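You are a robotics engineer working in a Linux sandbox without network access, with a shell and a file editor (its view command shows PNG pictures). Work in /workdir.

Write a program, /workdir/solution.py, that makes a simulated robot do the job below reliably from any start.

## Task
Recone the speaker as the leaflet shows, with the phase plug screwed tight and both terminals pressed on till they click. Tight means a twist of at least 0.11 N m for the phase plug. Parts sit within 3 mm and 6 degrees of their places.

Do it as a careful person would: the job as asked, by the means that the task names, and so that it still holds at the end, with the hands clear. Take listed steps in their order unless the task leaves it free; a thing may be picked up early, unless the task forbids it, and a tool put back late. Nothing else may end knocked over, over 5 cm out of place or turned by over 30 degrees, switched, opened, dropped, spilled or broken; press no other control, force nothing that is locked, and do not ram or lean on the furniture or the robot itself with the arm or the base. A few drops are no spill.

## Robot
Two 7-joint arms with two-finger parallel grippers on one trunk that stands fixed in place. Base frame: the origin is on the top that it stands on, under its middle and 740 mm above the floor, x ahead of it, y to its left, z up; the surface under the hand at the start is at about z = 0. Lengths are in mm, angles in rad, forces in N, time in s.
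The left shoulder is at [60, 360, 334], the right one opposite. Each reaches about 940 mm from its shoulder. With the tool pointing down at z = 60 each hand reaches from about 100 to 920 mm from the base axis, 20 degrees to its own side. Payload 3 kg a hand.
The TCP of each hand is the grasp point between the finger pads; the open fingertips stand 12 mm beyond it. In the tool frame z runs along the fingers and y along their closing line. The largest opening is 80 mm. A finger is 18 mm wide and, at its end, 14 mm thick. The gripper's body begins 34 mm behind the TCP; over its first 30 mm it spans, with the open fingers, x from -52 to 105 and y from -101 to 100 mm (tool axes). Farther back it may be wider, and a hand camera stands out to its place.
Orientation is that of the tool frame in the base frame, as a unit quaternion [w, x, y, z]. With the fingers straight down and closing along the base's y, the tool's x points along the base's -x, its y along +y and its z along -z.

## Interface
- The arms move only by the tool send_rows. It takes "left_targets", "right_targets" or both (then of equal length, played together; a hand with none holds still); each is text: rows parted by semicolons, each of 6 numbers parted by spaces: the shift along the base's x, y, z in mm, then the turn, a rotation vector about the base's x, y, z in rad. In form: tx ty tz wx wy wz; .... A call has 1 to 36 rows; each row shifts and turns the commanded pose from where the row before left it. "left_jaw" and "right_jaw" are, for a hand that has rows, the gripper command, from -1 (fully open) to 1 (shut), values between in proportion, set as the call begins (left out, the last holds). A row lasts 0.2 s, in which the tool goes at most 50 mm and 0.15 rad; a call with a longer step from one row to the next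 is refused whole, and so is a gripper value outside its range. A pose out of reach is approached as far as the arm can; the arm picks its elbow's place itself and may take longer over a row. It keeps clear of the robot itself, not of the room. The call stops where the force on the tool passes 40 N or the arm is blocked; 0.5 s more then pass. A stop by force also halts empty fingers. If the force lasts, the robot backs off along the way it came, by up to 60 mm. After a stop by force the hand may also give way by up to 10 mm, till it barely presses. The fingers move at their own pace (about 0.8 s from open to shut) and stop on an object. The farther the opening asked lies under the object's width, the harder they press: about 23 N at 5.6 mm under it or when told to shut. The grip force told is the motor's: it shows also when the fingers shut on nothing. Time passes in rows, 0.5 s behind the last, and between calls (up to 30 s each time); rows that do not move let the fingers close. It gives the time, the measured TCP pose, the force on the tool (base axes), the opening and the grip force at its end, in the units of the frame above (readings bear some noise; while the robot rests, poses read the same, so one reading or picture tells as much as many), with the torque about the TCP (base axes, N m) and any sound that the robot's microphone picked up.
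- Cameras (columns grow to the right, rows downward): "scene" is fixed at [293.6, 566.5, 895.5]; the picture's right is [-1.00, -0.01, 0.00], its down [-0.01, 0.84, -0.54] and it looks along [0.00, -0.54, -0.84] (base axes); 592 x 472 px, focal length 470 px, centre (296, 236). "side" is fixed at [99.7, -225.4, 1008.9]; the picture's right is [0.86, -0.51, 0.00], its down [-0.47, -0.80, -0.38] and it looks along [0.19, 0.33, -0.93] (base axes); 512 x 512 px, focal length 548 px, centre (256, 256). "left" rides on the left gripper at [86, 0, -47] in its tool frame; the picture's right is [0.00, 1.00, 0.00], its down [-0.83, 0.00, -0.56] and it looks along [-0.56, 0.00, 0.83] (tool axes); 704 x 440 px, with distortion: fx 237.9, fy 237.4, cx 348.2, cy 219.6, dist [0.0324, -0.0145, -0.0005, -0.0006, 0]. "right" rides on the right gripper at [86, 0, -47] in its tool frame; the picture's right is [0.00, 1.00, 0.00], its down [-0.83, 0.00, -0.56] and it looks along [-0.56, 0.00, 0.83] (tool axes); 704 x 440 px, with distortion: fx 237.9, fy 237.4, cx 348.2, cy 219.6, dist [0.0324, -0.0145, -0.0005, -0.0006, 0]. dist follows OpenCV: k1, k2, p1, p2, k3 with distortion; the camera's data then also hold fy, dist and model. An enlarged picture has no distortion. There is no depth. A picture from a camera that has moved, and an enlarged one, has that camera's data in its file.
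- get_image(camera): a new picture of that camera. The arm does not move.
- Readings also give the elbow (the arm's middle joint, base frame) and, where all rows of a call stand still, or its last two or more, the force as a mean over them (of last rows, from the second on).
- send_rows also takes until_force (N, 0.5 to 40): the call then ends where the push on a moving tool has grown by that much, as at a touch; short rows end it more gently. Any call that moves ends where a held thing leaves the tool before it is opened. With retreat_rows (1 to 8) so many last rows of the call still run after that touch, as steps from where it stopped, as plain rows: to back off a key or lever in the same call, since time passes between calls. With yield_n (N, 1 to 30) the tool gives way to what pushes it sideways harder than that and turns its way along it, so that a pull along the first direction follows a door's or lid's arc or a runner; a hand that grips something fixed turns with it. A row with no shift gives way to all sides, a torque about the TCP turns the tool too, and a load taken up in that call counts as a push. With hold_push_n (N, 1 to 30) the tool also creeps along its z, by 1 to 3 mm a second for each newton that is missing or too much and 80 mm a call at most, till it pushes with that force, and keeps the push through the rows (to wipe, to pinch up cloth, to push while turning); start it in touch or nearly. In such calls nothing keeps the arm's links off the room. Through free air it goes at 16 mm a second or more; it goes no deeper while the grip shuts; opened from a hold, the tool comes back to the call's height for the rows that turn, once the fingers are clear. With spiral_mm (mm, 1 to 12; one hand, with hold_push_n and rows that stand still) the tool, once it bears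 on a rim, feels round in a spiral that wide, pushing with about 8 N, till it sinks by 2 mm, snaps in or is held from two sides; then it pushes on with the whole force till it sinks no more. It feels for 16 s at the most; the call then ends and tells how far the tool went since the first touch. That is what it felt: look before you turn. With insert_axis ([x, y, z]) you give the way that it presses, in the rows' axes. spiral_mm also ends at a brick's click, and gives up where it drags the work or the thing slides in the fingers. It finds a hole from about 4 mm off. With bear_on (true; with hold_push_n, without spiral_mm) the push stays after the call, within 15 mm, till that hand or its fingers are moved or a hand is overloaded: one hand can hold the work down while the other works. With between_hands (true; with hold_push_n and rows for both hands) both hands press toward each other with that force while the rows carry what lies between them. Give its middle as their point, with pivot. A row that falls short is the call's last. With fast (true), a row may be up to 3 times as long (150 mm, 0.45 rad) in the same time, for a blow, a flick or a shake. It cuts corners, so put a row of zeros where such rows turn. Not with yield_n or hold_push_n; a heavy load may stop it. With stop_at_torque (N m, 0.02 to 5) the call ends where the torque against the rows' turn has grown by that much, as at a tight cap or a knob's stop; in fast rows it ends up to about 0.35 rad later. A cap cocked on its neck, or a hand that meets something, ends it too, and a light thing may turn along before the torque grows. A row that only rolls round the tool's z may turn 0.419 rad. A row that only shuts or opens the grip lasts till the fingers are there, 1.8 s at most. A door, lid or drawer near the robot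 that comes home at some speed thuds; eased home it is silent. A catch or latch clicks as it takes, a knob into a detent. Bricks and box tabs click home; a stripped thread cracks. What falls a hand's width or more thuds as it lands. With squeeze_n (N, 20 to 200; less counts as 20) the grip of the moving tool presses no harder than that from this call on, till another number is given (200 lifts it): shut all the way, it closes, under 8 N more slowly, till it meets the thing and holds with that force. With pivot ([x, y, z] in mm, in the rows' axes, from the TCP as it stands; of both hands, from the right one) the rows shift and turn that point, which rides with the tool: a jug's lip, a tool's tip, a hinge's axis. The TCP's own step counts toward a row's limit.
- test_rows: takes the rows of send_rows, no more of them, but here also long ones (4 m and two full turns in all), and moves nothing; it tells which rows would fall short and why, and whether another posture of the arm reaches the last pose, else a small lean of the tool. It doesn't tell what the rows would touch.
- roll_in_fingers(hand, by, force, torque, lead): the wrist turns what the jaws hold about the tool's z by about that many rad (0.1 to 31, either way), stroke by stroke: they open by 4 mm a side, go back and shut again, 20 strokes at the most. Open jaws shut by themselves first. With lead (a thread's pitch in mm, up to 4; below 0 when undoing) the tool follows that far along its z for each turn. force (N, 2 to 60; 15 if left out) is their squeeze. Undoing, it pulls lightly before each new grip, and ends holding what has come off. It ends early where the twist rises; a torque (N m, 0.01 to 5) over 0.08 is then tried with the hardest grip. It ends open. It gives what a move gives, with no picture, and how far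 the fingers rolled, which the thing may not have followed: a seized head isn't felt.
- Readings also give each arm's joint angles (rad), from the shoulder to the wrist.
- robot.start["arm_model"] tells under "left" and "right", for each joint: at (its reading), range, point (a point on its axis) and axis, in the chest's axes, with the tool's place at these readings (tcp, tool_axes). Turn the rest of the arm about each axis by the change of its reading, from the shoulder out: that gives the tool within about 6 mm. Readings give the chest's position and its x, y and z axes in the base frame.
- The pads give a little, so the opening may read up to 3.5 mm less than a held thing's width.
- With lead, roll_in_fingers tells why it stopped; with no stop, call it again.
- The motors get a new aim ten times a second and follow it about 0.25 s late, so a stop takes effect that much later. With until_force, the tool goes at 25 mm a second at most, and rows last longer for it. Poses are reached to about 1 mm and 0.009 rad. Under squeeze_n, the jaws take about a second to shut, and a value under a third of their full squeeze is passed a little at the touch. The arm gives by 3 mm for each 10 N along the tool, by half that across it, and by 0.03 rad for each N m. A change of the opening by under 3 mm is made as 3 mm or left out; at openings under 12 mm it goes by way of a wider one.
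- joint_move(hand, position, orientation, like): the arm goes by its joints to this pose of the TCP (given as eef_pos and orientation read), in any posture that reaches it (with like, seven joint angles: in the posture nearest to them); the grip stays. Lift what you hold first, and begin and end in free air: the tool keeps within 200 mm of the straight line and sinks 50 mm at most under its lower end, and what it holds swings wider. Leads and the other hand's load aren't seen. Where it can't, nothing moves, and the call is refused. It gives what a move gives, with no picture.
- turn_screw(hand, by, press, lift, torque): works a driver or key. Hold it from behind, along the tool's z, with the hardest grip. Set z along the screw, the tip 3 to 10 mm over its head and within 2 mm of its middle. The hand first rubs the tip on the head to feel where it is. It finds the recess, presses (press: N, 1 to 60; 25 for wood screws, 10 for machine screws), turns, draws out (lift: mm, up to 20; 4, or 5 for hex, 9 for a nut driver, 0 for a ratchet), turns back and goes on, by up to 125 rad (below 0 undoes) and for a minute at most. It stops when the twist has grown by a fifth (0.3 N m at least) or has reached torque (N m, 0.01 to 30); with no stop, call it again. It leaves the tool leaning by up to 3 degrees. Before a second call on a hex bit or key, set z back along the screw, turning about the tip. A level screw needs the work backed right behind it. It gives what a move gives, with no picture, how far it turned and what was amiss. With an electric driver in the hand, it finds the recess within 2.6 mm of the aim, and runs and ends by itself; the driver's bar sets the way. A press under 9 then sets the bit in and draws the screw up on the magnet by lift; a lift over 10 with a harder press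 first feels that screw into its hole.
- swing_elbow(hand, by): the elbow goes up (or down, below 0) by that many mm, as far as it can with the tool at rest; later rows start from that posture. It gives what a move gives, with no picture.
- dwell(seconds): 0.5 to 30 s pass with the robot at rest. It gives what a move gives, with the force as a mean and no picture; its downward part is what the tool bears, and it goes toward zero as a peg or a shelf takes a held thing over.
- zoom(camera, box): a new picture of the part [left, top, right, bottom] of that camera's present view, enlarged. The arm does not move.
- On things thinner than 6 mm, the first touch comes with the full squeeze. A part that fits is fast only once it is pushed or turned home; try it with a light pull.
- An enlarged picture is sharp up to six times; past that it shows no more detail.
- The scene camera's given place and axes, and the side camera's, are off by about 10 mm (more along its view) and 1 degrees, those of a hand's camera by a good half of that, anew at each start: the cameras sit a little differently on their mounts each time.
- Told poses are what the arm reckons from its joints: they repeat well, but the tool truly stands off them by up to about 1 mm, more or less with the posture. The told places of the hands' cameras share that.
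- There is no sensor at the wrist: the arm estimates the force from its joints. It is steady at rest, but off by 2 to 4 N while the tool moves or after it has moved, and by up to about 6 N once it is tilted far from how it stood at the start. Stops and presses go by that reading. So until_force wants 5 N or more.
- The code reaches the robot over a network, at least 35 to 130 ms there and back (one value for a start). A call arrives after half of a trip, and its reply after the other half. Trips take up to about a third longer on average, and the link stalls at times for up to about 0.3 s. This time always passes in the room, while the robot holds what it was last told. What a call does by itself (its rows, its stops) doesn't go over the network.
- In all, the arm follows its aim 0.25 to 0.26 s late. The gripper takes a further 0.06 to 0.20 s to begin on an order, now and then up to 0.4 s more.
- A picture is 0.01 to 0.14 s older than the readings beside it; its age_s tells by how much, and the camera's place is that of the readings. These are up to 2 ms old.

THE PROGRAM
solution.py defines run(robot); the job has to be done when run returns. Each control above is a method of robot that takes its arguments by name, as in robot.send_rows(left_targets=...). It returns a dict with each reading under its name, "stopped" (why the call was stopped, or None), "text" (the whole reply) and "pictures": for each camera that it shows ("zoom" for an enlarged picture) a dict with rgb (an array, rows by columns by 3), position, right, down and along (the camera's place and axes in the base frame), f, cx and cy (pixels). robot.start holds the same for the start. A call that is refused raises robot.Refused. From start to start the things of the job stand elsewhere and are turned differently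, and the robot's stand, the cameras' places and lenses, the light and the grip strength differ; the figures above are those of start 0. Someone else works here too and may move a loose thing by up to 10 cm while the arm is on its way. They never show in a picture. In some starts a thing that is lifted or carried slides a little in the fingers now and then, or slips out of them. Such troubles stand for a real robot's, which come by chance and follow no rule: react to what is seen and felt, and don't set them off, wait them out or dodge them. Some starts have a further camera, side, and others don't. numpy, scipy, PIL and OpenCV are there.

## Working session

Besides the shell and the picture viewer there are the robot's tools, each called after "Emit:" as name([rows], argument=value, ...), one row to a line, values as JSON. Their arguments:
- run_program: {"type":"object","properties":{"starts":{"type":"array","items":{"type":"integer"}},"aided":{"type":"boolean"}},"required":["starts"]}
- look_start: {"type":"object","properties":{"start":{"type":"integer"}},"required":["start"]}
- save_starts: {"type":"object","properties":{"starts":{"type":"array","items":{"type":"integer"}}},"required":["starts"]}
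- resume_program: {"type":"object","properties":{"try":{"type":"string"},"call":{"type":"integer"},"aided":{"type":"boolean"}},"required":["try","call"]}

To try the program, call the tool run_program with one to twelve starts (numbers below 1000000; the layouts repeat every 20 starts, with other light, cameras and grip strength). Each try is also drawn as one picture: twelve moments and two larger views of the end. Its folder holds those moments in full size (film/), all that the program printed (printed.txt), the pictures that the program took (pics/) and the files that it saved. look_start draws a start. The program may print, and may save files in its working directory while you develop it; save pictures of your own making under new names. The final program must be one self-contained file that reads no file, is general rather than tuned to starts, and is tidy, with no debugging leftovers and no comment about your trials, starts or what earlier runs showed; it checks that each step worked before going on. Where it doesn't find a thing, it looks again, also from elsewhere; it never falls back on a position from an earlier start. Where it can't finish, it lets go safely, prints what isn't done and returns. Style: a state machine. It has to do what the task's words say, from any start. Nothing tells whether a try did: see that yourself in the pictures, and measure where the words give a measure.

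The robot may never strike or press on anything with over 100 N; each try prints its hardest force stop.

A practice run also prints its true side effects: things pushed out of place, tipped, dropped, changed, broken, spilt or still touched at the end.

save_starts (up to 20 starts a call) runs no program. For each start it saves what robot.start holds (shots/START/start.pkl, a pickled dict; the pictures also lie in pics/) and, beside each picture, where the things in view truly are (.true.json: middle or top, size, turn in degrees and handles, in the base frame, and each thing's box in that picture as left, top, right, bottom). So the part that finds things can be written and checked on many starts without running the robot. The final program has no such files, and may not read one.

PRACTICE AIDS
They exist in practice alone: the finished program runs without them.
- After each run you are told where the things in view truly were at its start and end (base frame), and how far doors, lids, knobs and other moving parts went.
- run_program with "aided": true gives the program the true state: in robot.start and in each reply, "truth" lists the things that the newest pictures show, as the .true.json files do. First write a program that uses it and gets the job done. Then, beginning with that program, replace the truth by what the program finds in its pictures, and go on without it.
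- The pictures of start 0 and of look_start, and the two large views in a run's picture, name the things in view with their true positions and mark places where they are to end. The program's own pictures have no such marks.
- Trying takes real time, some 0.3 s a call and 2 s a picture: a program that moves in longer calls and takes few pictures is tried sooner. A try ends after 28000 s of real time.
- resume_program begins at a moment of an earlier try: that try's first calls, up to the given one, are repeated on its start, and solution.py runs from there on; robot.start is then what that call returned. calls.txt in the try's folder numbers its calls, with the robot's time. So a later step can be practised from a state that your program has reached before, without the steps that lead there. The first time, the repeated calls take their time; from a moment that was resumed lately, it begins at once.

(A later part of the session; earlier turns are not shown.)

```bash
cd /workdir; ls; ls src dev; wc -l src/*; cat src/g_job.py
```

```text
__pycache__
dev
pics
runs
shots
solution.py
src
start0
v
dev:
build.sh
c1.py
e1.py
e10.py
e2.py
e3.py
e4.py
e5.py
e6.py
e7.py
e8.py
e9.py
ed.py
g1.py
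g2.py
g3.py
hooks.py
hough.py
kin.py
kinonly.py
last.sh
layouts.py
mont.py
mount_r1.pkl
p1.py
p_off.py
rp.py
seg.sh
show.sh
sl.py
sl.sh
t1.py
t10.py
t11.py
t12.py
t13.py
t14.py
t15.py
t16.py
t17.py
t18.py
t19.py
t2.py
t20.py
t21.py
t22.py
t23.py
t24.py
t25.py
t3.py
t4.py
t5.py
t6.py
t7.py
t8.py
t9.py
t_gask.py
t_gask2.py
t_sits.py
vis0.py
xlib.py

src:
a_geometry.py
b_models.py
c_vision.py
d_world.py
e_arm.py
f_plan.py
g_job.py
  208 src/a_geometry.py
  183 src/b_models.py
  269 src/c_vision.py
  196 src/d_world.py
  183 src/e_arm.py
  262 src/f_plan.py
  375 src/g_job.py
 1676 total


# ---------------------------------------------------------------------------------------------
# The job, as a state machine. Each state does one thing, checks it, and returns the next state.
# ---------------------------------------------------------------------------------------------

PARKS = {"right": shift(535, -355, 345) @ pointing(), "left": shift(540, 435, 345) @ pointing()}
OVERVIEWS = {"right": [(330, -110), (300, 40), (400, -200)], "left": [(340, 200), (300, 20), (420, 300)]}
CALIBRATION_VIEWS = [(0, 75, 0), (0, 62, 120), (0, 62, -120), (50, 56, 0), (-50, 56, 0), (100, 80, 0), (-100, 80, 0),
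                     (150, 62, 0), (-150, 62, 0)]
LOOKOUTS = [(330, -200), (170, -120), (330, 280), (190, 120), (500, -260), (300, -380), (500, 380), (470, 60)]
HOVER = 45
MOST_ROUNDS, MOST_FAULTS = 14, 4
AIM_OFFSETS = [(0, 0), (0, 0), (1.2, 0), (-1.2, 0), (0, 1.2), (0, -1.2)]
PLUG_TWIST, PLUG_LEAD = 0.2, 1.25
MOST_PRESS = 30


class Job:
    def __init__(self, robot):
        self.readings = dict(robot.start)
        self.arms = [Arm(robot, side, self.readings, park) for side, park in PARKS.items()]
        self.world = World()
        self.seats, self.failures, self.tries, self.rounds, self.reviews, self.faults = [], [], Counter(), 0, 0, 0
        self.part = self.take = self.origin = self.first_hold = self.seat = self.spin = None
        self.catches, self.fastened = 0, False

    @property
    def arm(self):
        return self.take.arm

    @property
    def seat_pose(self):
        """The tool's pose when the held part is in its seat."""
        return self.world.place(self.seat) @ turn(z=self.spin) @ self.take.hold

    @property
    def way_left(self):
        """How far the held part has yet to go down before it rests on its seat."""
        return self.arm.pose[2, 3] - self.seat_pose[2, 3] - self.seat.rest

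    # Actions that several states share

    def planner(self, *without):
        return Planner(self.arms, self.world, *without)

    def travel(self, arm, goal, beyond=None, loaded=False):
        """Take the arm to the goal, with the other one parked, if it can also go to `beyond` and back up from there."""
        for other in self.arms:
            if other is not arm and goal is not arm.park:
                self.park(other)
        load = apply(invert(self.take.hold), self.part.model.sparse) if loaded else np.empty((0, 3))
        onward = [] if beyond is None else [beyond, goal, raised(goal, max(0, TRAVEL_HEIGHTS[2] - goal[2, 3]))]
        for legs in self.planner(*[self.part] * loaded).routes(arm, goal, load):
            if arm.can_follow([*legs, onward]):
                return all(arm.move(*leg) for leg in legs if length(difference(arm.aim, leg[-1])) > 1e-3)
        return False

    def park(self, arm):
        if not arm.parked:
            if not self.travel(arm, arm.park):
                arm.rise(max(0, TRAVEL_HEIGHTS[-1] - arm.pose[2, 3]))
            arm.unwind()

    def go_to_see(self, thing, arms=None, distance=190):
        """Bring a camera to where it sees the thing well, and return its arm."""
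        for arm, pose in itertools.islice(self.planner().views(thing, arms or self.arms, distance), 12):
            arm.grip(80)
            if self.travel(arm, pose):
                return arm
        return None

    def sight_speaker(self, arms=None):
        """Look at the whole speaker and correct its pose; return the picture if it is seen."""
        for distance in (200, 290):
            basket = self.world.speaker[0]
            arm = self.go_to_see(basket, arms, distance)
            if arm:
                picture = arm.look(basket.middle, 1.2 * distance)
                if self.world.follow_speaker(picture) or self.world.follow_speaker(arm.look()):
                    self.world.follow_coil(picture)
                    return picture
        return None

    def calibrate(self, arm):
        """Learn how the arm's camera truly sits, from views of the basket, and tell whether they all agree."""
        basket, pictures = self.world.speaker[0], []
        basket.pose = raised(basket.pose, -basket.pose[2, 3])
        for heading, elevation, aside in CALIBRATION_VIEWS:
            pose = self.planner().view(arm, basket.middle + (0, aside, 0), heading * DEG, elevation * DEG, 230)
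            if pose is not None and len(pictures) < 6 and self.travel(arm, pose):
                pictures.append(arm.look(basket.middle, 250))
                fit(pictures, [basket], [], 12, [10, 10, 0, 0, 0, 0.1], mount_slack=[8] * 3 + [0.015] * 3)
        if len(pictures) >= 3:
            fit(pictures, [basket], [], 3, [3, 3, 0, 0, 0, 0.02], mount_slack=[3] * 3 + [0.01] * 3)
            arm.camera.calibrated = all(fit([picture], [basket], [], 0, [0] * 6) > 0.3 for picture in pictures)
        return arm.camera.calibrated

    def sees_part(self):
        """Look at the loose part from where the hand is, and correct its pose."""
        part = self.part
        found = refined(self.arm.look(part.middle, 2 * part.model.reach + 30), part, self.world.others(part), 4)
        if found.quality > SEEN_WELL:
            part.become(found)
        return found.quality > SEEN_WELL

    def grips_part(self):
        """Bring the held part's pose up to date, and tell whether it is still between the fingers."""
        self.part.pose = self.arm.pose @ invert(self.take.hold)
        return abs(self.arm.read("opening") - self.take.width) < 3.5

    def measure_hold(self, picture=None):
        """Find how the part lies in the fingers, and tell whether it is still there."""
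        part, arm = self.part, self.arm
        if not self.grips_part():
            return False
        picture = picture or arm.look(part.middle, 2 * part.model.reach + 30)
        part.become(fitted_in_hand(picture, part, self.world.others(part), arm.pose, self.first_hold))
        self.take.hold = invert(part.pose) @ arm.pose
        return True

    def has_failed(self, take):
        """Whether much the same take has come to nothing before."""
        grasp = self.part.pose @ take.hold
        return any(arm is take.arm and length(difference(pose, grasp) * (1, 1, 1, 30, 30, 30)) < 12
                   for arm, pose in self.failures)

    def let_go(self):
        self.arm.grip(self.take.opening if self.first_hold is None else self.take.release)
        self.arm.rise(HOVER, pace=10, until_force=10)

    # States

    def survey(self):
        """Find the basket, calibrate both cameras on it, and find everything else."""
        world, pictures = self.world, []
        for arm in self.arms:
            arm.move(shift(min(arm.pose[0, 3], arm.park[0, 3]), arm.pose[1, 3], arm.park[2, 3]) @ pointing())
        for arm in self.arms:
            for spot in OVERVIEWS[arm.side]:
                if not arm.camera.calibrated and self.travel(arm, shift(*spot, 270) @ pointing(0, 30 * DEG)):
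                    arm.camera.mount = np.eye(4)
                    pictures.append(arm.look())
                    world.complete(pictures[-1], [BASKET, LEAFLET])
                    if world.speaker and not self.calibrate(arm):
                        world.things.remove(world.speaker[0])
            if not arm.camera.calibrated:
                return self.give_up
        world.things = [*FIXTURES, *world.speaker]
        for picture in pictures:
            world.update(picture, [LEAFLET])
            world.update(picture, TRAYS)
        world.add_cloth(pictures[-1])
        for picture in pictures:
            world.update(picture, PARTS)
        return self.choose

    def choose(self):
        """Choose a part for the first step that is not done."""
        empty = ([seat for seat in step if seat not in self.world.seated] for step in STEPS)
        self.seats, self.take, self.first_hold = next(filter(None, empty), []), None, None
        if not self.seats:
            return self.review
        self.rounds += 1
        if self.rounds > MOST_ROUNDS:
            return self.give_up
        parts = [part for seat in self.seats for part in self.world.loose(seat.model)]
        if not parts:
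            return self.search
        self.part = min(parts, key=lambda part: self.tries[part] - 3 * self.world.lies_on_speaker(part))
        self.tries[self.part] += 1
        return self.inspect

    def search(self):
        """Look for a missing part, first where the last one was and then all over the bench."""
        spots = LOOKOUTS if self.part is None else [self.part.middle[:2], *LOOKOUTS]
        for spot in spots:
            arm = self.go_to_see(Thing(PEG, shift(*spot)), distance=(290, 215)[self.rounds % 2])
            if arm:
                picture = arm.look()
                self.world.complete(picture, [LEAFLET, *TRAYS])
                self.world.update(picture, PARTS)
                if any(self.world.loose(seat.model) for seat in self.seats):
                    return self.choose
        self.rounds += MOST_ROUNDS // 3
        return self.choose

    def inspect(self):
        """See the part and its neighbours from near by."""
        part, arm = self.part, self.go_to_see(self.part)
        if arm:
            picture = arm.look()
            self.world.follow_trays(picture)
            self.world.update(picture, PARTS)
            if self.world.pin_down(arm.look(part.middle, 2 * part.model.reach + 40), part):
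                return self.approach
        self.world.things.remove(part)
        return self.choose

    def approach(self):
        """Bring an open hand over the part. The cone will hide the basket, so that hand looks at the basket first."""
        part, sighted = self.part, None
        takes = itertools.filterfalse(self.has_failed, self.planner(part).takes(part, self.seats))
        for take in itertools.islice(takes, 30):
            if part.model is CONE and take.arm is not sighted:
                sighted = take.arm
                self.sight_speaker([take.arm])
            take.arm.grip(take.opening)
            grasp = part.pose @ take.hold
            if self.travel(take.arm, raised(grasp, HOVER), grasp):
                self.take = take
                return self.pick
        self.failures.clear()
        return self.choose

    def pick(self):
        """Go down over the part, shut the fingers on it and lift it."""
        arm, take, part = self.arm, self.take, self.part
        before, insists = part.middle, self.tries[part] > 1
        self.failures.append((arm, part.pose @ take.hold))
        if not self.sees_part() or length(part.middle - before) > 6:
            return self.choose
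        near = arm.steer(raised(part.pose @ take.hold, 5), pace=6) and (self.sees_part() or insists)
        if near and arm.steer(part.pose @ take.hold):
            self.origin = part.pose
            arm.grip(0)
            if take.purpose == SHIFT and arm.read("opening") > 8:
                take.width = arm.read("opening")
            self.first_hold = take.hold = centred(invert(part.pose) @ arm.pose, take.hold)
            if self.grips_part() and arm.rise(8, pace=2, until_force=10) and arm.rise(HOVER, pace=15):
                if part.model is CONE and not self.world.all(PEG):
                    self.world.things.append(Thing(PEG, self.origin))
                if self.measure_hold():
                    self.failures.pop()
                    return self.carry if take.purpose == SEAT else self.set_down
        return self.release

    def set_down(self):
        """Set the held part down on a free place, or back where it was."""
        arm, take, part = self.arm, self.take, self.part
        poses = [self.origin @ take.hold]
        if take.purpose != SEAT:
            poses = itertools.chain(itertools.islice(self.planner(part).set_downs(take, self.origin[:3, 3]), 12), poses)
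        for pose in poses:
            arrived = self.travel(arm, raised(pose, 30), pose, loaded=True)
            if not self.measure_hold():
                break
            if arrived:
                self.tries[part] = 0
                break
        if self.grips_part():
            arm.rise(self.world.floor(part.middle) - part.points[:, 2].min() - 2, pace=3, until_force=5)
            self.grips_part()
        return self.release

    def release(self):
        """Open the hand and take it up from a part that is not seated."""
        self.let_go()
        return self.choose

    def carry(self):
        """Bring the held part over a seat."""
        self.catches, self.fastened = 0, False
        for self.seat, self.spin in itertools.islice(self.planner(self.part).seatings(self.take, self.seats), 12):
            if self.travel(self.arm, raised(self.seat_pose, self.seat.entry + 16), self.seat_pose, loaded=True):
                return self.align
            if not self.grips_part():
                return self.release
        return self.set_down

    def align(self):
        """Line the held part up with its seat on the way down, by pictures that show both."""
        arm, part, seat = self.arm, self.part, self.seat
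        for height in (9, 4, 1):
            if height > 1:
                self.grips_part()
                picture = arm.look(part.pose[:3, 3], 2 * part.model.reach + 70)
                if not self.measure_hold(picture):
                    return self.check
                before = self.seat_pose
                if part.model is not CONE and not self.world.follow_seat(picture, seat):
                    return self.set_down
                if length((self.seat_pose - before)[:3, 3]) > 8:
                    return self.carry
            arm.steer(raised(self.seat_pose, seat.entry + height) @ shift(*AIM_OFFSETS[self.catches]))
        return self.insert

    def insert(self):
        """Lower the part, going along with what guides it sideways. If it stops too soon, it has caught on something."""
        arm = self.arm
        arm.clicked = False
        for push in (6, 6, 8, 10):
            before = arm.pose
            arm.rise(-self.way_left - 1.5, pace=2, until_force=push)
            if not self.grips_part():
                return self.check
            if self.way_left < 1.5:
                return {PLUG: self.screw, BLACK: self.press, RED: self.press}.get(self.seat.model, self.check)
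            arm.move(shift(*(arm.pose - before)[:2, 3]) @ arm.aim)
        self.catches += 1
        arm.rise(self.seat.entry + 16 - self.seat.rest - self.way_left, pace=5)
        return self.align if self.catches < len(AIM_OFFSETS) else self.set_down

    def screw(self):
        """Turn the plug down its thread till the twist is reached."""
        for _ in range(3):
            reply = self.arm.call("roll_in_fingers", hand=self.arm.side, by=31, force=20, torque=PLUG_TWIST, lead=PLUG_LEAD)
            self.arm.aim = self.arm.pose
            self.fastened = "rose to the torque asked for" in reply["text"]
            if self.fastened or "hold nothing" in reply["text"]:
                break
        return self.check

    def press(self):
        """Press the terminal on, a little at a time, till it clicks."""
        arm = self.arm
        for _ in range(14):
            if not arm.clicked and arm.read("force")[2] < MOST_PRESS:
                arm.rise(-1)
        self.fastened = arm.clicked
        arm.rise((arm.pose - arm.aim)[2, 3], pace=2)
        return self.check

    def check(self):
        """Let go of the part, and see whether it sits in its place."""
        part, seat, world = self.part, self.seat, self.world
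        part.pose = world.place(seat) @ turn(z=self.spin)
        self.let_go()
        picture = self.arm.look(part.middle, 2 * part.model.reach + 70)
        world.follow_seat(picture, seat)
        if self.fastened:
            part.pose = world.place(seat)
        if self.fastened or world.sits(picture, part, seat) and not seat.rest:
            world.seated[seat], self.rounds = part, 0
        return self.choose

    def review(self):
        """See that the gaskets and the terminals are still in their places."""
        self.reviews += 1
        picture = self.sight_speaker()
        for seat, part in list(self.world.seated.items()):
            if picture and seat.model is GASKET and not self.world.sits(picture, part, seat):
                del self.world.seated[seat]
        if len(self.world.seated) == sum(map(len, STEPS)):
            return self.finish
        return self.choose if self.reviews < 3 else self.give_up

    def recover(self):
        """After a refused call or another fault, put down what is held, and go on unless faults keep coming."""
        if self.faults <= MOST_FAULTS and self.first_hold is not None and self.grips_part():
            return self.set_down
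        if self.faults < MOST_FAULTS:
            return self.choose if all(arm.camera.calibrated for arm in self.arms) else self.survey
        return self.give_up if self.faults <= MOST_FAULTS + 1 else None

    def give_up(self):
        undone = [seat.model.name for step in STEPS for seat in step if seat not in self.world.seated]
        print("Not done:", ", ".join(undone))
        return self.finish

    def finish(self):
        for arm in self.arms:
            self.park(arm)


def run(robot):
    job = Job(robot)
    state = job.survey
    while state:
        try:
            state = state()
        except Exception as fault:
            print(f"Fault in {state.__name__}: {fault!r}")
            job.faults += 1
            state = job.recover
```

```bash
cd /workdir; cat src/d_world.py src/e_arm.py
```

```text
# ---------------------------------------------------------------------------------------------
# What is known of the bench
# ---------------------------------------------------------------------------------------------

BENCH = (-20, -520), (680, 660)


class World:
    def __init__(self):
        self.things = list(FIXTURES)
        self.seated = {}

    def all(self, model):
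        return [thing for thing in self.things if thing.model is model]

    def loose(self, model):
        return [thing for thing in self.all(model) if thing not in self.seated.values()]

    def others(self, *things):
        return [thing for thing in self.things if thing not in things]

    @property
    def speaker(self):
        """The basket and the parts that are seated in it."""
        return [*self.all(BASKET), *self.seated.values()]

    def place(self, seat):
        """Where a part is to end. The spider and the cone are centred on the coil as it stands."""
        pose = self.speaker[0].pose @ seat.pose
        if seat.model in (SPIDER, CONE):
            pose[:2, 3] = self.all(COIL)[0].pose[:2, 3]
        return pose

    def lies_on_speaker(self, thing):
        return thing.middle[2] > 40 and length((thing.middle - self.speaker[0].middle)[:2]) < BASKET.radius

    def floor(self, points):
        """The height of the bench or the tray under each point."""
        height = np.zeros(np.shape(points)[:-1])
        for tray in (thing for model in TRAYS for thing in self.all(model)):
            within = abs(apply(invert(tray.pose), points)[..., :2]) < tray.model.surface[:, :2].max(0)
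            height = np.where(within.all(-1), TRAY_FLOOR, height)
        return height

    def search(self, picture, models, others, area=BENCH):
        """The things of these models, apart from the others, that the picture shows resting in the area."""
        def is_free(thing, taken):
            return thing.model in TRAYS or not any(thing.overlaps(t) for t in taken if t.model not in TRAYS)

        found = []
        for model in models:
            places = grid(*area, model.margin)
            places[..., 2] = self.floor(places) * (model not in TRAYS)
            for poses in propose(picture, model, places):
                guesses = (Thing(model, pose) for pose in itertools.islice(poses, 40))
                for guess in itertools.islice((t for t in guesses if is_free(t, others)), 5 + model.stock):
                    found.append(refined(picture, guess, others, 12 if model is BASKET else 1.5 * model.margin))
        chosen = []
        for thing in sorted(found, key=lambda t: -t.quality):
            if thing.quality > SEEN_WELL and is_free(thing, others + chosen):
                chosen.append(thing)
        return chosen

    def update(self, picture, models):
        """Follow the loose things that the picture should show, and look for those that are missing."""
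        missed = []
        for thing in (thing for model in models for thing in self.loose(model)):
            others = self.others(thing)
            if picture.shows(thing.points, others).mean() > 0.6:
                trial = refined(picture, thing, others, 5)
                if trial.quality > max(SEEN_WELL, 0.7 * thing.quality):
                    thing.become(trial)
                else:
                    missed.append(thing)
        wanted = [m for m in models if len(self.all(m)) < m.stock or any(thing.model is m for thing in missed)]
        for new in self.search(picture, wanted, self.others(*missed)):
            stale = [thing for thing in missed if thing.model is new.model]
            if len(self.all(new.model)) < new.model.stock and not any(map(new.overlaps, stale)):
                self.things.append(new)
            elif stale:
                thing = min(stale, key=lambda t: length(t.middle - new.middle))
                thing.become(new)
                missed.remove(thing)

    def complete(self, picture, models):
        """Look for those of the models that have not been found yet."""
        for model in models:
            if not self.all(model):
                self.update(picture, [model])

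    def sits(self, picture, part, seat):
        """Correct a part's pose from a picture, and tell whether it sits in its place."""
        others, place = self.others(part), self.place(seat)
        level, leaning = Thing(part.model, part.pose), Thing(part.model, part.pose)
        fit([picture], [level], others, 3, [2, 2, 0.3, 0, 0, 0.03])
        fit([picture], [leaning], others, 6, [3, 3, 4, 0.08, 0.08, 0.08])
        part.become(leaning if leaning.quality > level.quality + 0.12 else level)
        turned_by = length(difference(place, part.pose)[3:]) if part.model.yaws else lean(place, part.pose)
        return part.quality > SEEN_WELL and length(part.middle - Thing(part.model, place).middle) < 2.5 and turned_by < 5 * DEG

    def pin_down(self, picture, thing):
        """Find how a thing rests from a close picture, and tell whether it is there. It may lean on something."""
        def is_propped(trial):
            off_level = abs(math.remainder(lean(trial.pose), 90 * DEG))
            return off_level > 5 * DEG or trial.points[:, 2].min() > self.floor(trial.middle) + 6

        others = self.others(thing)
        level = self.search(picture, [thing.model], others, (thing.middle - 40, thing.middle + 40))[:1]
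        leaning = [refined(picture, guess, others, 6, leaning=True) for guess in (thing, *level)]
        best = max(level + [t for t in leaning if not level or is_propped(t)], key=lambda t: t.quality + 0.12 * (t in level))
        if best.quality > SEEN_WELL:
            thing.become(right_way_round(picture, best, others) if thing.model.rolls else best)
        return best.quality > SEEN_WELL

    def follow_speaker(self, picture):
        """Correct the speaker's pose from a picture, looking for it anew if need be, and tell whether it is seen."""
        speaker = self.speaker

        def fitted(pose, reach):
            trial = [Thing(thing.model, pose @ invert(speaker[0].pose) @ thing.pose) for thing in speaker]
            return fit([picture], trial, self.others(*speaker), reach, [reach, reach, 0.3, 0, 0, reach / 200]), trial

        (quality, best), wide = fitted(speaker[0].pose, 3), fitted(speaker[0].pose, 14)
        if wide[0] > quality + 0.05:
            quality, best = wide
        if quality < SEEN_WELL:
            trials = (fitted(basket.pose, 3) for basket in self.search(picture, [BASKET], []))
            quality, best = max(trials, key=lambda trial: trial[0], default=(0, None))
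        if quality > SEEN_WELL:
            for thing, trial in zip(speaker, best):
                thing.become(trial)
        return quality > SEEN_WELL

    def follow_board(self, picture):
        """Correct the speaker's pose by its terminal board alone, and tell whether that is seen."""
        board = Thing(BOARD, self.speaker[0].pose @ BOARD_AT)
        before = board.pose
        seen = fit([picture], [board], self.others(self.speaker[0]), 3, [3, 3, 0.3, 0, 0, 0.01]) > 1.5 * SEEN_WELL
        for thing in self.speaker * int(seen):
            thing.pose = board.pose @ invert(before) @ thing.pose
        return seen

    def follow_seat(self, picture, seat):
        """Correct the speaker's pose by what shows a seat best, and tell whether that is seen."""
        if seat.model in (BLACK, RED):
            return self.follow_board(picture) or self.follow_speaker(picture) and self.follow_board(picture)
        return self.follow_speaker(picture)

    def follow_trays(self, picture):
        for tray in (thing for model in TRAYS for thing in self.all(model)):
            trial = refined(picture, tray, self.others(tray), 6)
            if trial.quality > SEEN_WELL and picture.shows(tray.points, self.others(tray)).mean() > 0.5:
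                tray.become(trial)

    def follow_coil(self, picture):
        """Correct the seated coil's pose, which has some play on the pole."""
        for coil in (thing for thing in self.speaker if thing.model is COIL):
            fit([picture], [coil], self.others(coil), 2, [0.7, 0.7, 0.2, 0, 0, 0])

    def add_cloth(self, picture):
        """Enter any large reddish patch outside the trays as a block to keep clear of."""
        places = grid(*BENCH, 4) + (0, 0, 30)
        mask = (sample(picture.redness, picture.project(places)) > 0.25) & (self.floor(places) == 0)
        points = places[cv2.morphologyEx(mask.astype(np.uint8), cv2.MORPH_OPEN, np.ones((11, 11), np.uint8)) > 0]
        if len(points):
            low, high = points.min(0), points.max(0)
            half = (high - low) / 2 + 10
            block = Box((-half[0], -half[1], 0), (half[0], half[1], 70), drawn=False)
            self.things.append(Thing(Model("cloth", [block]), shift(*(low + high)[:2] / 2)))


class Relief:
    """The height of everything on the bench, as a map; the edge of the map stands for the room's walls."""
    CELL, LOW, HIGH = 1.5, np.array([-250, -515]), np.array([672, 590])

    def __init__(self, world, *without):
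        self.heights = world.floor(grid(self.LOW, self.HIGH, self.CELL)).astype(np.float32)
        self.heights[[0, -1]] = self.heights[:, [0, -1]] = np.inf
        self.last = np.array(self.heights.shape[::-1]) - 1
        self.widened = {}
        for thing in world.others(*without):
            points = apply(thing.pose, thing.model.surface)
            np.maximum.at(self.heights, self.cells(points), points[:, 2].astype(np.float32))

    def cells(self, points):
        cells = np.clip(np.rint((points[..., :2] - self.LOW) / self.CELL).astype(int), 0, self.last)
        return cells[..., 1], cells[..., 0]

    def clears(self, points, margin, gap=None):
        """Whether the points keep the margin from everything beside them, and the gap from what is under them."""
        if margin not in self.widened:
            size = 2 * round(margin / self.CELL) + 1
            self.widened[margin] = cv2.dilate(self.heights, cv2.getStructuringElement(cv2.MORPH_ELLIPSE, (size, size)))
        return bool((points[:, 2] - (margin if gap is None else gap) >= self.widened[margin][self.cells(points)]).all())


# ---------------------------------------------------------------------------------------------
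# The arms
# ---------------------------------------------------------------------------------------------

MOST_ROWS = 36
FINGERTIP, PAD_HALF_WIDTH = 12.0, 9.0
HAND_BODY = np.vstack([
    Box((-18, -102, -110), (18, 102, -34)).surface(8),
    Box((-52, -16, -81), (-30, 16, -45)).surface(6),
    Box((-11.5, -13, -24), (11.5, 13, 0), shift(84.5, 0, -56.5) @ turn(y=-34 * DEG)).surface(6),
    Lathe([(0, -109), (45, -109), (48, -290), (0, -290)]).surface(14)])
HAND_CORE = [(0, 71, -52), (0, -71, -52), (67, 0, -60), (0, 45, -10), (0, -45, -10), (0, 0, -120), (0, 0, -210)]
MAST_CORE = np.linspace((-30, 0, 0), (-30, 0, 700), 30)
BALL = np.array([ray / length(ray) for ray in np.array(list(itertools.product((-1, 0, 1), repeat=3))) if ray.any()])


def finger_boxes(narrow, wide):
    """The space, in the tool's frame, that the fingers take up between two openings."""
    return [box for side in (1, -1) for box in (
        Box((-PAD_HALF_WIDTH, side * narrow / 2, -12), (PAD_HALF_WIDTH, side * (wide / 2 + 14), FINGERTIP)),
        Box((-10, side * (narrow / 2 + 2), -36), (10, side * (wide / 2 + 26), -12)))]


@cache
def finger_points(narrow, wide):
    return np.vstack([box.surface(4) for box in finger_boxes(narrow, wide)])


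class Arm:
    """One arm: its kinematics, its moves and its camera. `readings` is shared and holds the latest reply."""

    def __init__(self, robot, side, readings, park):
        self.robot, self.side, self.readings, self.park = robot, side, readings, park
        model = readings["arm_model"][side]
        chest = shift(*readings["chest position"])
        self.zero, self.limits = np.array(model["at"]), np.array(model["range"]) + (0.08, -0.08)
        self.pivots, self.axes = apply(chest, model["point"]), np.array(model["axis"], float)
        self.axes /= length(self.axes)[:, None]
        self.tool = chest @ shift(*model["tcp"])
        self.tool[:3, :3] = np.transpose(model["tool_axes"])
        self.shoulder = self.pivots[0]
        self.aim, self.clicked = self.pose, False
        self.camera = Camera()
        self.lens = readings["pictures"][side]
        self.eye = invert(self.pose) @ camera_pose(self.lens)

    def read(self, name):
        return self.readings[f"{self.side}_{name}"]

    @property
    def pose(self):
        return shift(*self.read("eef_pos")) @ from_quaternion(*self.read("orientation"))

    @property
    def joints(self):
        return np.array(self.read("joint angles"), float)

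    @property
    def parked(self):
        return length((self.pose - self.park)[:3, 3]) < 10

    def distance_to(self, point):
        return length((point - self.shoulder)[:2])

    def chain(self, joints):
        """The tool's pose, and a point and the direction of each joint's axis."""
        pose, pivots, axes = np.eye(4), [], []
        for pivot, axis, angle in zip(self.pivots, self.axes, joints - self.zero):
            pivots.append(apply(pose, pivot))
            axes.append(pose[:3, :3] @ axis)
            pose = pose @ turn(*axis * angle)
            pose[:3, 3] = pivots[-1] - pose[:3, :3] @ pivot
        return pose @ self.tool, np.array(pivots), np.array(axes)

    def solve(self, pose, joints=None):
        """Joint angles for a pose, with the elbow up and as little twisted as may be; None if out of reach."""
        if joints is None:
            sign, bearing = np.sign(self.axes[0, 2]), heading_of(pose[:3, 3] - self.shoulder)
            roll, middle = sign * (bearing - heading_of(pose[:3, 1]) + 90 * DEG), self.limits[6].mean()
            joints = np.array([sign * bearing, 0.4, 0, 2.2, 0, 1.3, middle + math.remainder(roll - middle, 2 * math.pi)])
        weights = np.array([1, 1, 0.2, 1, 1, 1, 1])
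        for _ in range(25):
            tool, pivots, axes = self.chain(joints)
            error = difference(tool, pose) / (300, 300, 300, 1, 1, 1)
            if abs(error).max() < 1e-3:
                return joints
            slopes = np.c_[np.cross(axes, tool[:3, 3] - pivots) / 300, axes].T * weights
            step = weights * (slopes.T @ np.linalg.solve(slopes @ slopes.T + 1e-3 * np.eye(6), error))
            joints = np.clip(joints + step / max(1, abs(step).max() / 0.5), *self.limits.T)
        return None

    def links(self, joints):
        """Points on the elbow, the forearm and the wrist."""
        _, pivots, axes = self.chain(joints)
        elbow, wrist = pivots[3], pivots[5]
        centres = [elbow + side * 55 * axes[3] for side in (1, -1)]
        centres += [elbow + share * (wrist - elbow) + side * 65 * axes[5] for share in (0.5, 0.75, 1) for side in (1, 0, -1)]
        return (np.array(centres)[:, None] + 58 * BALL).reshape(-1, 3)

    def gap_to_robot(self, joints):
        """How much farther the hand and the wrist are from the mast and the other arm's shoulder than the robot wants."""
        tool, pivots, _ = self.chain(joints)
        core = np.vstack([apply(tool, HAND_CORE), pivots[5]])[:, None]
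        other = self.shoulder * (1, -1, 1)
        posts = np.vstack([np.linspace(other * (1, 1, 0), other, 12), np.linspace(other - (0, 75, 0), other + (0, 75, 0), 7)])
        return min(length(core - posts).min() - 132, length(core - MAST_CORE).min() - 78)

    def call(self, control, **arguments):
        reply = getattr(self.robot, control)(**arguments)
        self.readings.update(reply)
        self.clicked |= "heard: snap" in reply["text"]
        return reply

    def steps(self, poses, pace, turn_pace=0.13):
        """Rows that lead from the commanded pose through the poses, `pace` mm a row at the most."""
        rows = []
        for step in map(difference, [self.aim, *poses], poses):
            count = int(max(length(step[:3]) / pace, length(step[3:]) / turn_pace)) + 1
            rows += [step / count] * count
        return rows

    def targets(self, rows):
        return {f"{self.side}_targets": "; ".join(" ".join(f"{value:.5f}" for value in row) for row in rows)}

    def can_follow(self, legs):
        """Whether the robot finds the way through these lists of poses in reach and clear of itself."""
        poses = [pose for leg in legs for pose in leg[::-(len(leg) // 24 + 1)][::-1]]
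        rows = self.steps(poses, math.inf, math.inf)
        try:
            return "every row is in reach" in self.robot.test_rows(**self.targets(rows))["text"]
        except self.robot.Refused:
            return False

    def move(self, *poses, pace=40, **options):
        """Go through the poses, and tell whether the tool got to the last one unhindered."""
        goal, rows = poses[-1], self.steps(poses, pace)
        way = (goal - self.aim)[:3, 3]
        for first in range(0, len(rows), MOST_ROWS):
            reply = self.call("send_rows", **self.targets(rows[first:first + MOST_ROWS]), **options)
            if "as much as was asked" in reply["text"]:
                self.aim = shift(*way * ((self.pose - goal)[:3, 3] @ way) / (way @ way)) @ goal
                return False
            if reply["stopped"]:
                break
        arrived = not reply["stopped"] and length((self.pose - goal)[:3, 3]) < 12
        self.aim = goal if arrived else self.pose
        return arrived

    def rise(self, height, **options):
        return self.move(raised(self.aim, height), **options)

    def steer(self, goal, pace=4):
        """Make the short move that takes the measured pose, and not just the commanded one, to the goal."""
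        return self.move(goal @ invert(self.pose) @ self.aim, pace=pace, until_force=8)

    def unwind(self):
        """Go to the parking pose by the joints, in the plainest posture."""
        try:
            self.call("joint_move", hand=self.side, position=self.park[:3, 3].tolist(),
                      orientation=to_quaternion(self.park), like=self.solve(self.park).tolist())
        except self.robot.Refused:
            pass
        self.aim = self.pose

    def grip(self, opening):
        if abs(opening - self.read("opening")) > 2:
            self.call("send_rows", **self.targets([np.zeros(6)]), **{f"{self.side}_jaw": 1 - opening / 40})

    def look(self, point=None, size=None):
        """A picture that is `size` high at the point, or else of the camera's whole view."""
        frame = np.array(np.shape(self.lens["rgb"])[1::-1])
        centre = half = frame / 2
        if point is not None:
            seen = apply(invert(self.pose @ self.eye @ self.camera.mount), point)
            scale = self.lens["f"] / max(seen[2], 1)
            half = half * np.clip(size * scale / frame[1], 1 / 6, 1)
            centre = np.clip(seen[:2] * scale + (self.lens["cx"], self.lens["cy"]), half, frame - half)
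        reply = self.call("zoom", camera=self.side, box=np.r_[centre - half, centre + half].astype(int).tolist())
        opening = self.read("opening")
        fingers = Thing(Model("fingers", finger_boxes(opening - 1, opening + 3)), self.pose)
        return Picture(reply["pictures"]["zoom"], self.camera, fingers)
```

```bash
cd /workdir; cat src/f_plan.py
```

```text
# ---------------------------------------------------------------------------------------------
# Planning: where to look from, how to take a thing, where to put it, and by which way
# ---------------------------------------------------------------------------------------------

SEAT, TURN, SHIFT = range(3)
TRAVEL_HEIGHTS = (0, 90, 130, 170, 210, 260)
TRAVEL_MARGIN = 21
JOINT_LEVERS = np.array([500, 200, 100, 150, 100, 150, 260])
SET_DOWN_AREA = (200, -330), (470, 430)


@dataclass
class Take:
    """A way to take a thing: to seat it, to turn it by a quarter, or to shift it to where it can be taken better."""
    purpose: int
    model: Model
    hold: np.ndarray
    width: float
    end_tilts: tuple = ()
    cost: float = 0.0
    arm: Arm = None
    opening: float = 0.0

    @property
    def release(self):
        return min(80, self.width + self.model.grip.release - self.model.grip.width)


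def tip_depth(tilt):
    """How far under the tool's point the fingers reach at this tilt."""
    return FINGERTIP * math.cos(tilt) + PAD_HALF_WIDTH * abs(math.sin(tilt))


def quarter_turn(tilt):
    """The tilts at which to set down a cylinder; it drops by the last few degrees of the turn itself."""
    return tuple(tilt - math.copysign(90 - left, tilt) * DEG for left in (0, 6, 12))


def upright_takes(thing):
    model, grip = thing.model, thing.model.grip
    spots = [(turn(z=angle), 0) for angle in angles(24)]
    if model is GASKET:
        spots = [(shift(-GASKET_RADIUS) @ turn(z=aside * DEG) @ shift(GASKET_RADIUS) @ turn(z=way * DEG), abs(aside) / 5)
                 for aside in (0, 15, -15, 28, -28) for way in (90, -90)]
    for (spot, cost), tilt in itertools.product(spots, np.radians([0, 20, -20, 35, -30])):
        hold = spot @ shift(-grip.ahead, 0, grip.height + tip_depth(tilt) - FINGERTIP) @ pointing(0, tilt)
        yield Take(SHIFT if tilt else SEAT, model, hold, grip.width, (tilt,), cost + abs(tilt))


def upside_down_takes(thing):
    model = thing.model
    for heading, tilt in itertools.product(angles(12), np.radians([48, -30])):
        aside = math.copysign(max(0, tip_depth(tilt) + 2 - model.radius), tilt)
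        pose = thing.flipped().pose @ turn(z=heading) @ shift(aside, 0, max(17, 0.55 * model.height)) @ pointing(0, tilt)
        yield Take(TURN, model, invert(thing.pose) @ pose, model.grip.width, quarter_turn(tilt))


def over_lying(thing, along, facing, tilt, lowest, aside=0):
    """The hold that has the tool over a lying cylinder's axis, with the fingertips no lower than `lowest`."""
    x, y, z = apply(thing.pose, (0, 0, along))
    pose = shift(x, y, max(z, lowest + tip_depth(tilt))) @ turn(z=heading_of(thing.pose[:3, 2]) + facing)
    return invert(thing.pose) @ pose @ shift(aside) @ pointing(0, tilt)


def standing_up_takes(thing, floor):
    model = thing.model
    for tilt, share in itertools.product(np.radians([48, 42, 36, -30, -24]), (0.55, 0.68)):
        hold = over_lying(thing, max(17, share * model.height), math.pi * (tilt < 0), tilt, floor + 2)
        yield Take(TURN, model, hold, model.grip.width, quarter_turn(tilt), 3 * share - abs(tilt))


def shifting_takes(thing, floor):
    """A lying cylinder is best shifted by its sides or its ends; if need be askew, or from above a tray's rim."""
    model, top = thing.model, thing.points[:, 2].max()
    for facing, tilt, aside, lowest in itertools.product(
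            angles(16), np.radians([0, 20, -20, 35, -30, 48]), (0, 5, -5), (floor + 2, TRAY_RIM + 2)):
        sin, cos = abs(math.sin(facing)), abs(math.cos(facing))
        by_ends, askew = cos < 0.1, min(sin, cos) > 0.1
        deep_enough = lowest < (top - 5 if by_ends and model is not PLUG else top - model.radius - 3)
        if deep_enough and not (askew and sin > 0.5 and model.height > 30):
            width = model.height if by_ends else model.grip.width * cos + sin * min(model.height, 24)
            cost = abs(tilt) + abs(aside) / 6 + (lowest - floor) / 6 + 4 * askew + by_ends * model.height / 30
            yield Take(SHIFT, model, over_lying(thing, model.height / 2, facing, tilt, lowest, aside), width, (tilt,), cost)


def stretch(arm, pose):
    """A rough cost of a place: least at middle reach."""
    return ((arm.distance_to(pose[:3, 3]) - 520) / 170) ** 2


def strain(arm, pose):
    """A rough cost of a pose: least at middle reach, with the hand turned the way that the arm points."""
    bearing = heading_of(pose[:3, 3] - arm.shoulder) + 90 * DEG
    return stretch(arm, pose) + 0.3 * math.remainder(heading_of(pose[:3, 1]) - bearing, 2 * math.pi) ** 2


class Planner:
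    """Plans among the things of the world as they are now, leaving out those in `without`."""

    def __init__(self, arms, world, *without):
        self.arms, self.world, self.without = arms, world, without
        self.relief, self.surroundings = Relief(world, *without), Relief(world, *without, *FIXTURES)

    def room(self, pose, narrow, wide):
        """The margin that the hand keeps at a pose while its fingers go between two openings; 0 if too little."""
        fingers, body = apply(pose, finger_points(narrow, wide)), apply(pose, HAND_BODY)
        kept = itertools.takewhile(lambda m: self.relief.clears(fingers, m, 1) and self.relief.clears(body, 2 * m),
                                   (1.5, 3, 6))
        return max(kept, default=0)

    def allows(self, arm, joints, margin):
        return joints is not None and arm.gap_to_robot(joints) > margin - 9 and self.surroundings.clears(arm.links(joints), margin)

    def ladder(self, arm, pose, joints=None):
        """The pose, raised to one travelling height after another as far as the arm can, with its joint angles."""
        margin = 12 if joints is None else 1.5
        for height in TRAVEL_HEIGHTS:
            rung = raised(pose, max(0, height - pose[2, 3]))
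            joints = arm.solve(rung, joints)
            if not self.allows(arm, joints, margin):
                return
            yield rung, joints

    def reaches(self, arm, pose):
        return len(list(itertools.islice(self.ladder(arm, pose), 4))) == 4

    def routes(self, arm, goal, load):
        """Clear ways to the goal, the lowest first. Each has three legs: up, across and down.

        On the way across, the tool turns as an even move of the joints would turn it, and goes
        either straight or round the shoulder.
        """
        starts = list(self.ladder(arm, arm.aim, arm.joints)) or [(arm.aim, arm.joints)]
        ends = list(self.ladder(arm, goal))
        opening = round(arm.read("opening"))
        hand = np.vstack([HAND_BODY, finger_points(opening, opening), load])

        def is_clear(pose, near):
            leaving = abs(near - first) @ JOINT_LEVERS < 75
            return (self.relief.clears(apply(pose, hand), 12 if leaving else TRAVEL_MARGIN)
                    and self.allows(arm, arm.solve(pose, near), 1.5 if leaving else 6))

        heights = None
        for level in range(len(TRAVEL_HEIGHTS) if ends else 0):
            (start, first), (end, last) = starts[:level + 1][-1], ends[:level + 1][-1]
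            if heights != (start[2, 3], end[2, 3]):
                heights = start[2, 3], end[2, 3]
                path = np.linspace(first, last, int(abs(last - first) @ JOINT_LEVERS / 36) + 2)
                arc = [arm.chain(joints)[0] for joints in path]
                line = np.linspace(start[:3, 3], end[:3, 3], len(path))
                for across in ([shift(*point - pose[:3, 3]) @ pose for point, pose in zip(line, arc)], arc):
                    if all(map(is_clear, across, path)):
                        yield [start], [*across[1:-1], end], [goal]

    def view(self, arm, point, heading, elevation, distance):
        """The pose from which the arm's camera looks at a point; None if the arm cannot go there."""
        pose = pointing(heading, elevation - math.asin(arm.eye[2, 2]))
        eye = pose @ arm.eye
        pose = shift(*point - distance * eye[:3, 2] - eye[:3, 3]) @ pose
        hand = apply(pose, np.vstack([HAND_BODY, finger_points(80, 80)]))
        return pose if self.relief.clears(hand, TRAVEL_MARGIN) and self.reaches(arm, pose) else None

    def views(self, thing, arms, wanted):
        """Arms and poses from which to see a thing well, the best first. A lying cylinder is seen along its axis."""
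        def cost(option):
            arm, heading, (elevation, distance) = option
            across = math.sin(heading - heading_of(axis)) ** 2 * (abs(axis[2]) < 0.5)
            return strain(arm, shift(*thing.middle) @ pointing(heading)) + 6 * across + abs(distance - wanted) / 30

        axis, others = thing.pose[:3, 2], self.world.others(thing)
        stands = [(58 * DEG, 190), (50 * DEG, 215), (70 * DEG, 230), (58 * DEG, 270), (85 * DEG, 290), (45 * DEG, 330)]
        for arm, heading, stand in sorted(itertools.product(arms, angles(18), stands), key=cost):
            pose = self.view(arm, thing.middle, heading, *stand)
            if pose is not None:
                eye = (pose @ arm.eye)[:3, 3]
                if thing in self.world.speaker or np.any([t.hides(thing.points, eye) for t in others], 0).mean() < 0.4:
                    yield arm, pose

    def takes(self, thing, seats):
        """The ways to take a thing after which it can also be put somewhere, the best first."""
        model, upward, floor = thing.model, thing.pose[2, 2], self.world.floor(thing.middle)
        seats = [seat for seat in seats if seat.model is model]
        if upward > 0.8 or not model.rolls:
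            ways = upright_takes(thing)
        elif upward < -0.8:
            ways = upside_down_takes(thing)
        else:
            ways = itertools.chain(standing_up_takes(thing, floor), shifting_takes(thing, floor))
        for _, alike in itertools.groupby(sorted(ways, key=lambda way: way.purpose), lambda way: way.purpose):
            options = []
            for way in alike:
                pose, wide = thing.pose @ way.hold, min(80, way.width + model.grip.approach - model.grip.width)
                for opening, penalty in ((wide, 0), (way.release, 1), (way.width + 5, 3)):
                    room = self.room(pose, way.width, opening)
                    for arm in self.arms * bool(room):
                        at_seat = stretch(arm, self.world.place(seats[0])) * (way.purpose == SEAT)
                        cost = way.cost + penalty + 6 / room + strain(arm, pose) + at_seat
                        options.append(replace(way, arm=arm, opening=opening, cost=cost))
                    if room >= 3:
                        break
            for take in sorted(options, key=lambda option: option.cost):
                if self.reaches(take.arm, thing.pose @ take.hold):
                    ends = self.seatings(take, seats) if take.purpose == SEAT else self.set_downs(take, thing.middle)
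                    if next(ends, None) is not None:
                        yield take

    def is_vacant(self, seat):
        middle = Thing(seat.model, self.world.place(seat)).middle
        return all(length(thing.middle - middle) > 25 for thing in self.world.loose(seat.model) if thing not in self.without)

    def seatings(self, take, seats):
        """The seats that a take allows, each with a turn of the part about its axis, the best first."""
        options = []
        for seat, spin in itertools.product(seats, [0] if take.model.yaws else angles(36)):
            pose = self.world.place(seat) @ turn(z=spin) @ take.hold
            room = seat.model is take.model and self.is_vacant(seat) and self.room(pose, take.release, take.release)
            if room:
                mouth = raised(self.world.place(seat), seat.entry)[None, :3, 3]
                eye = (raised(pose, seat.entry) @ take.arm.eye)[:3, 3]
                hidden = any(thing.hides(mouth, eye)[0] for thing in self.world.speaker)
                options.append((3 / room + 3 * hidden + strain(take.arm, pose), seat, spin, pose))
        for _, seat, spin, pose in sorted(options, key=lambda option: option[0]):
            if self.reaches(take.arm, pose):
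                yield seat, spin

    @cached_property
    def free_places(self):
        """Level places on the bench and in the trays, each with the radius that is free around it."""
        places = grid(*SET_DOWN_AREA, 30).reshape(-1, 3)
        places[:, 2] = self.world.floor(places)
        level = self.relief.heights <= TRAY_FLOOR
        free = cv2.distanceTransform(level.astype(np.uint8), cv2.DIST_L2, 5) * Relief.CELL
        return places, free[self.relief.cells(places)]

    def set_downs(self, take, origin):
        """Tool poses at which a take can set its thing down, in the open and in easy reach, the best first."""
        model, arm = take.model, take.arm
        places, free = self.free_places
        cost = (length(places - origin) / 300 + ((length((places - arm.shoulder)[:, :2]) - 520) / 130) ** 2
                - np.minimum(free, 80) / 25 - places[:, 2] / 3)
        cost[(free < model.reach + 15) | (length(places - origin) < 50 * (take.purpose == SHIFT))] = np.inf
        for place in places[np.argsort(cost)[:min(10, np.isfinite(cost).sum())]]:
            options = []
            for heading, (rank, tilt) in itertools.product(angles(12), enumerate(take.end_tilts)):
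                thing = Thing(model, pointing(heading, tilt) @ invert(take.hold))
                pose = shift(*place - (*thing.middle[:2], thing.points[:, 2].min())) @ pointing(heading, tilt)
                room = self.room(pose, take.release, take.release)
                if room:
                    options.append((9 / room + rank / 2 + strain(arm, pose), pose))
            for _, pose in sorted(options, key=lambda option: option[0]):
                if self.reaches(arm, pose) and self.can_go_on(Thing(model, pose @ invert(take.hold))):
                    yield pose

    def can_go_on(self, thing):
        """Whether a cylinder that is left lying like this can be stood up from there."""
        if abs(thing.pose[2, 2]) > 0.8:
            return True
        turns = standing_up_takes(thing, self.world.floor(thing.middle))
        return any(self.room(thing.pose @ way.hold, way.width, way.model.grip.approach) >= 3
                   and any(self.reaches(arm, thing.pose @ way.hold) for arm in self.arms) for way in turns)
```

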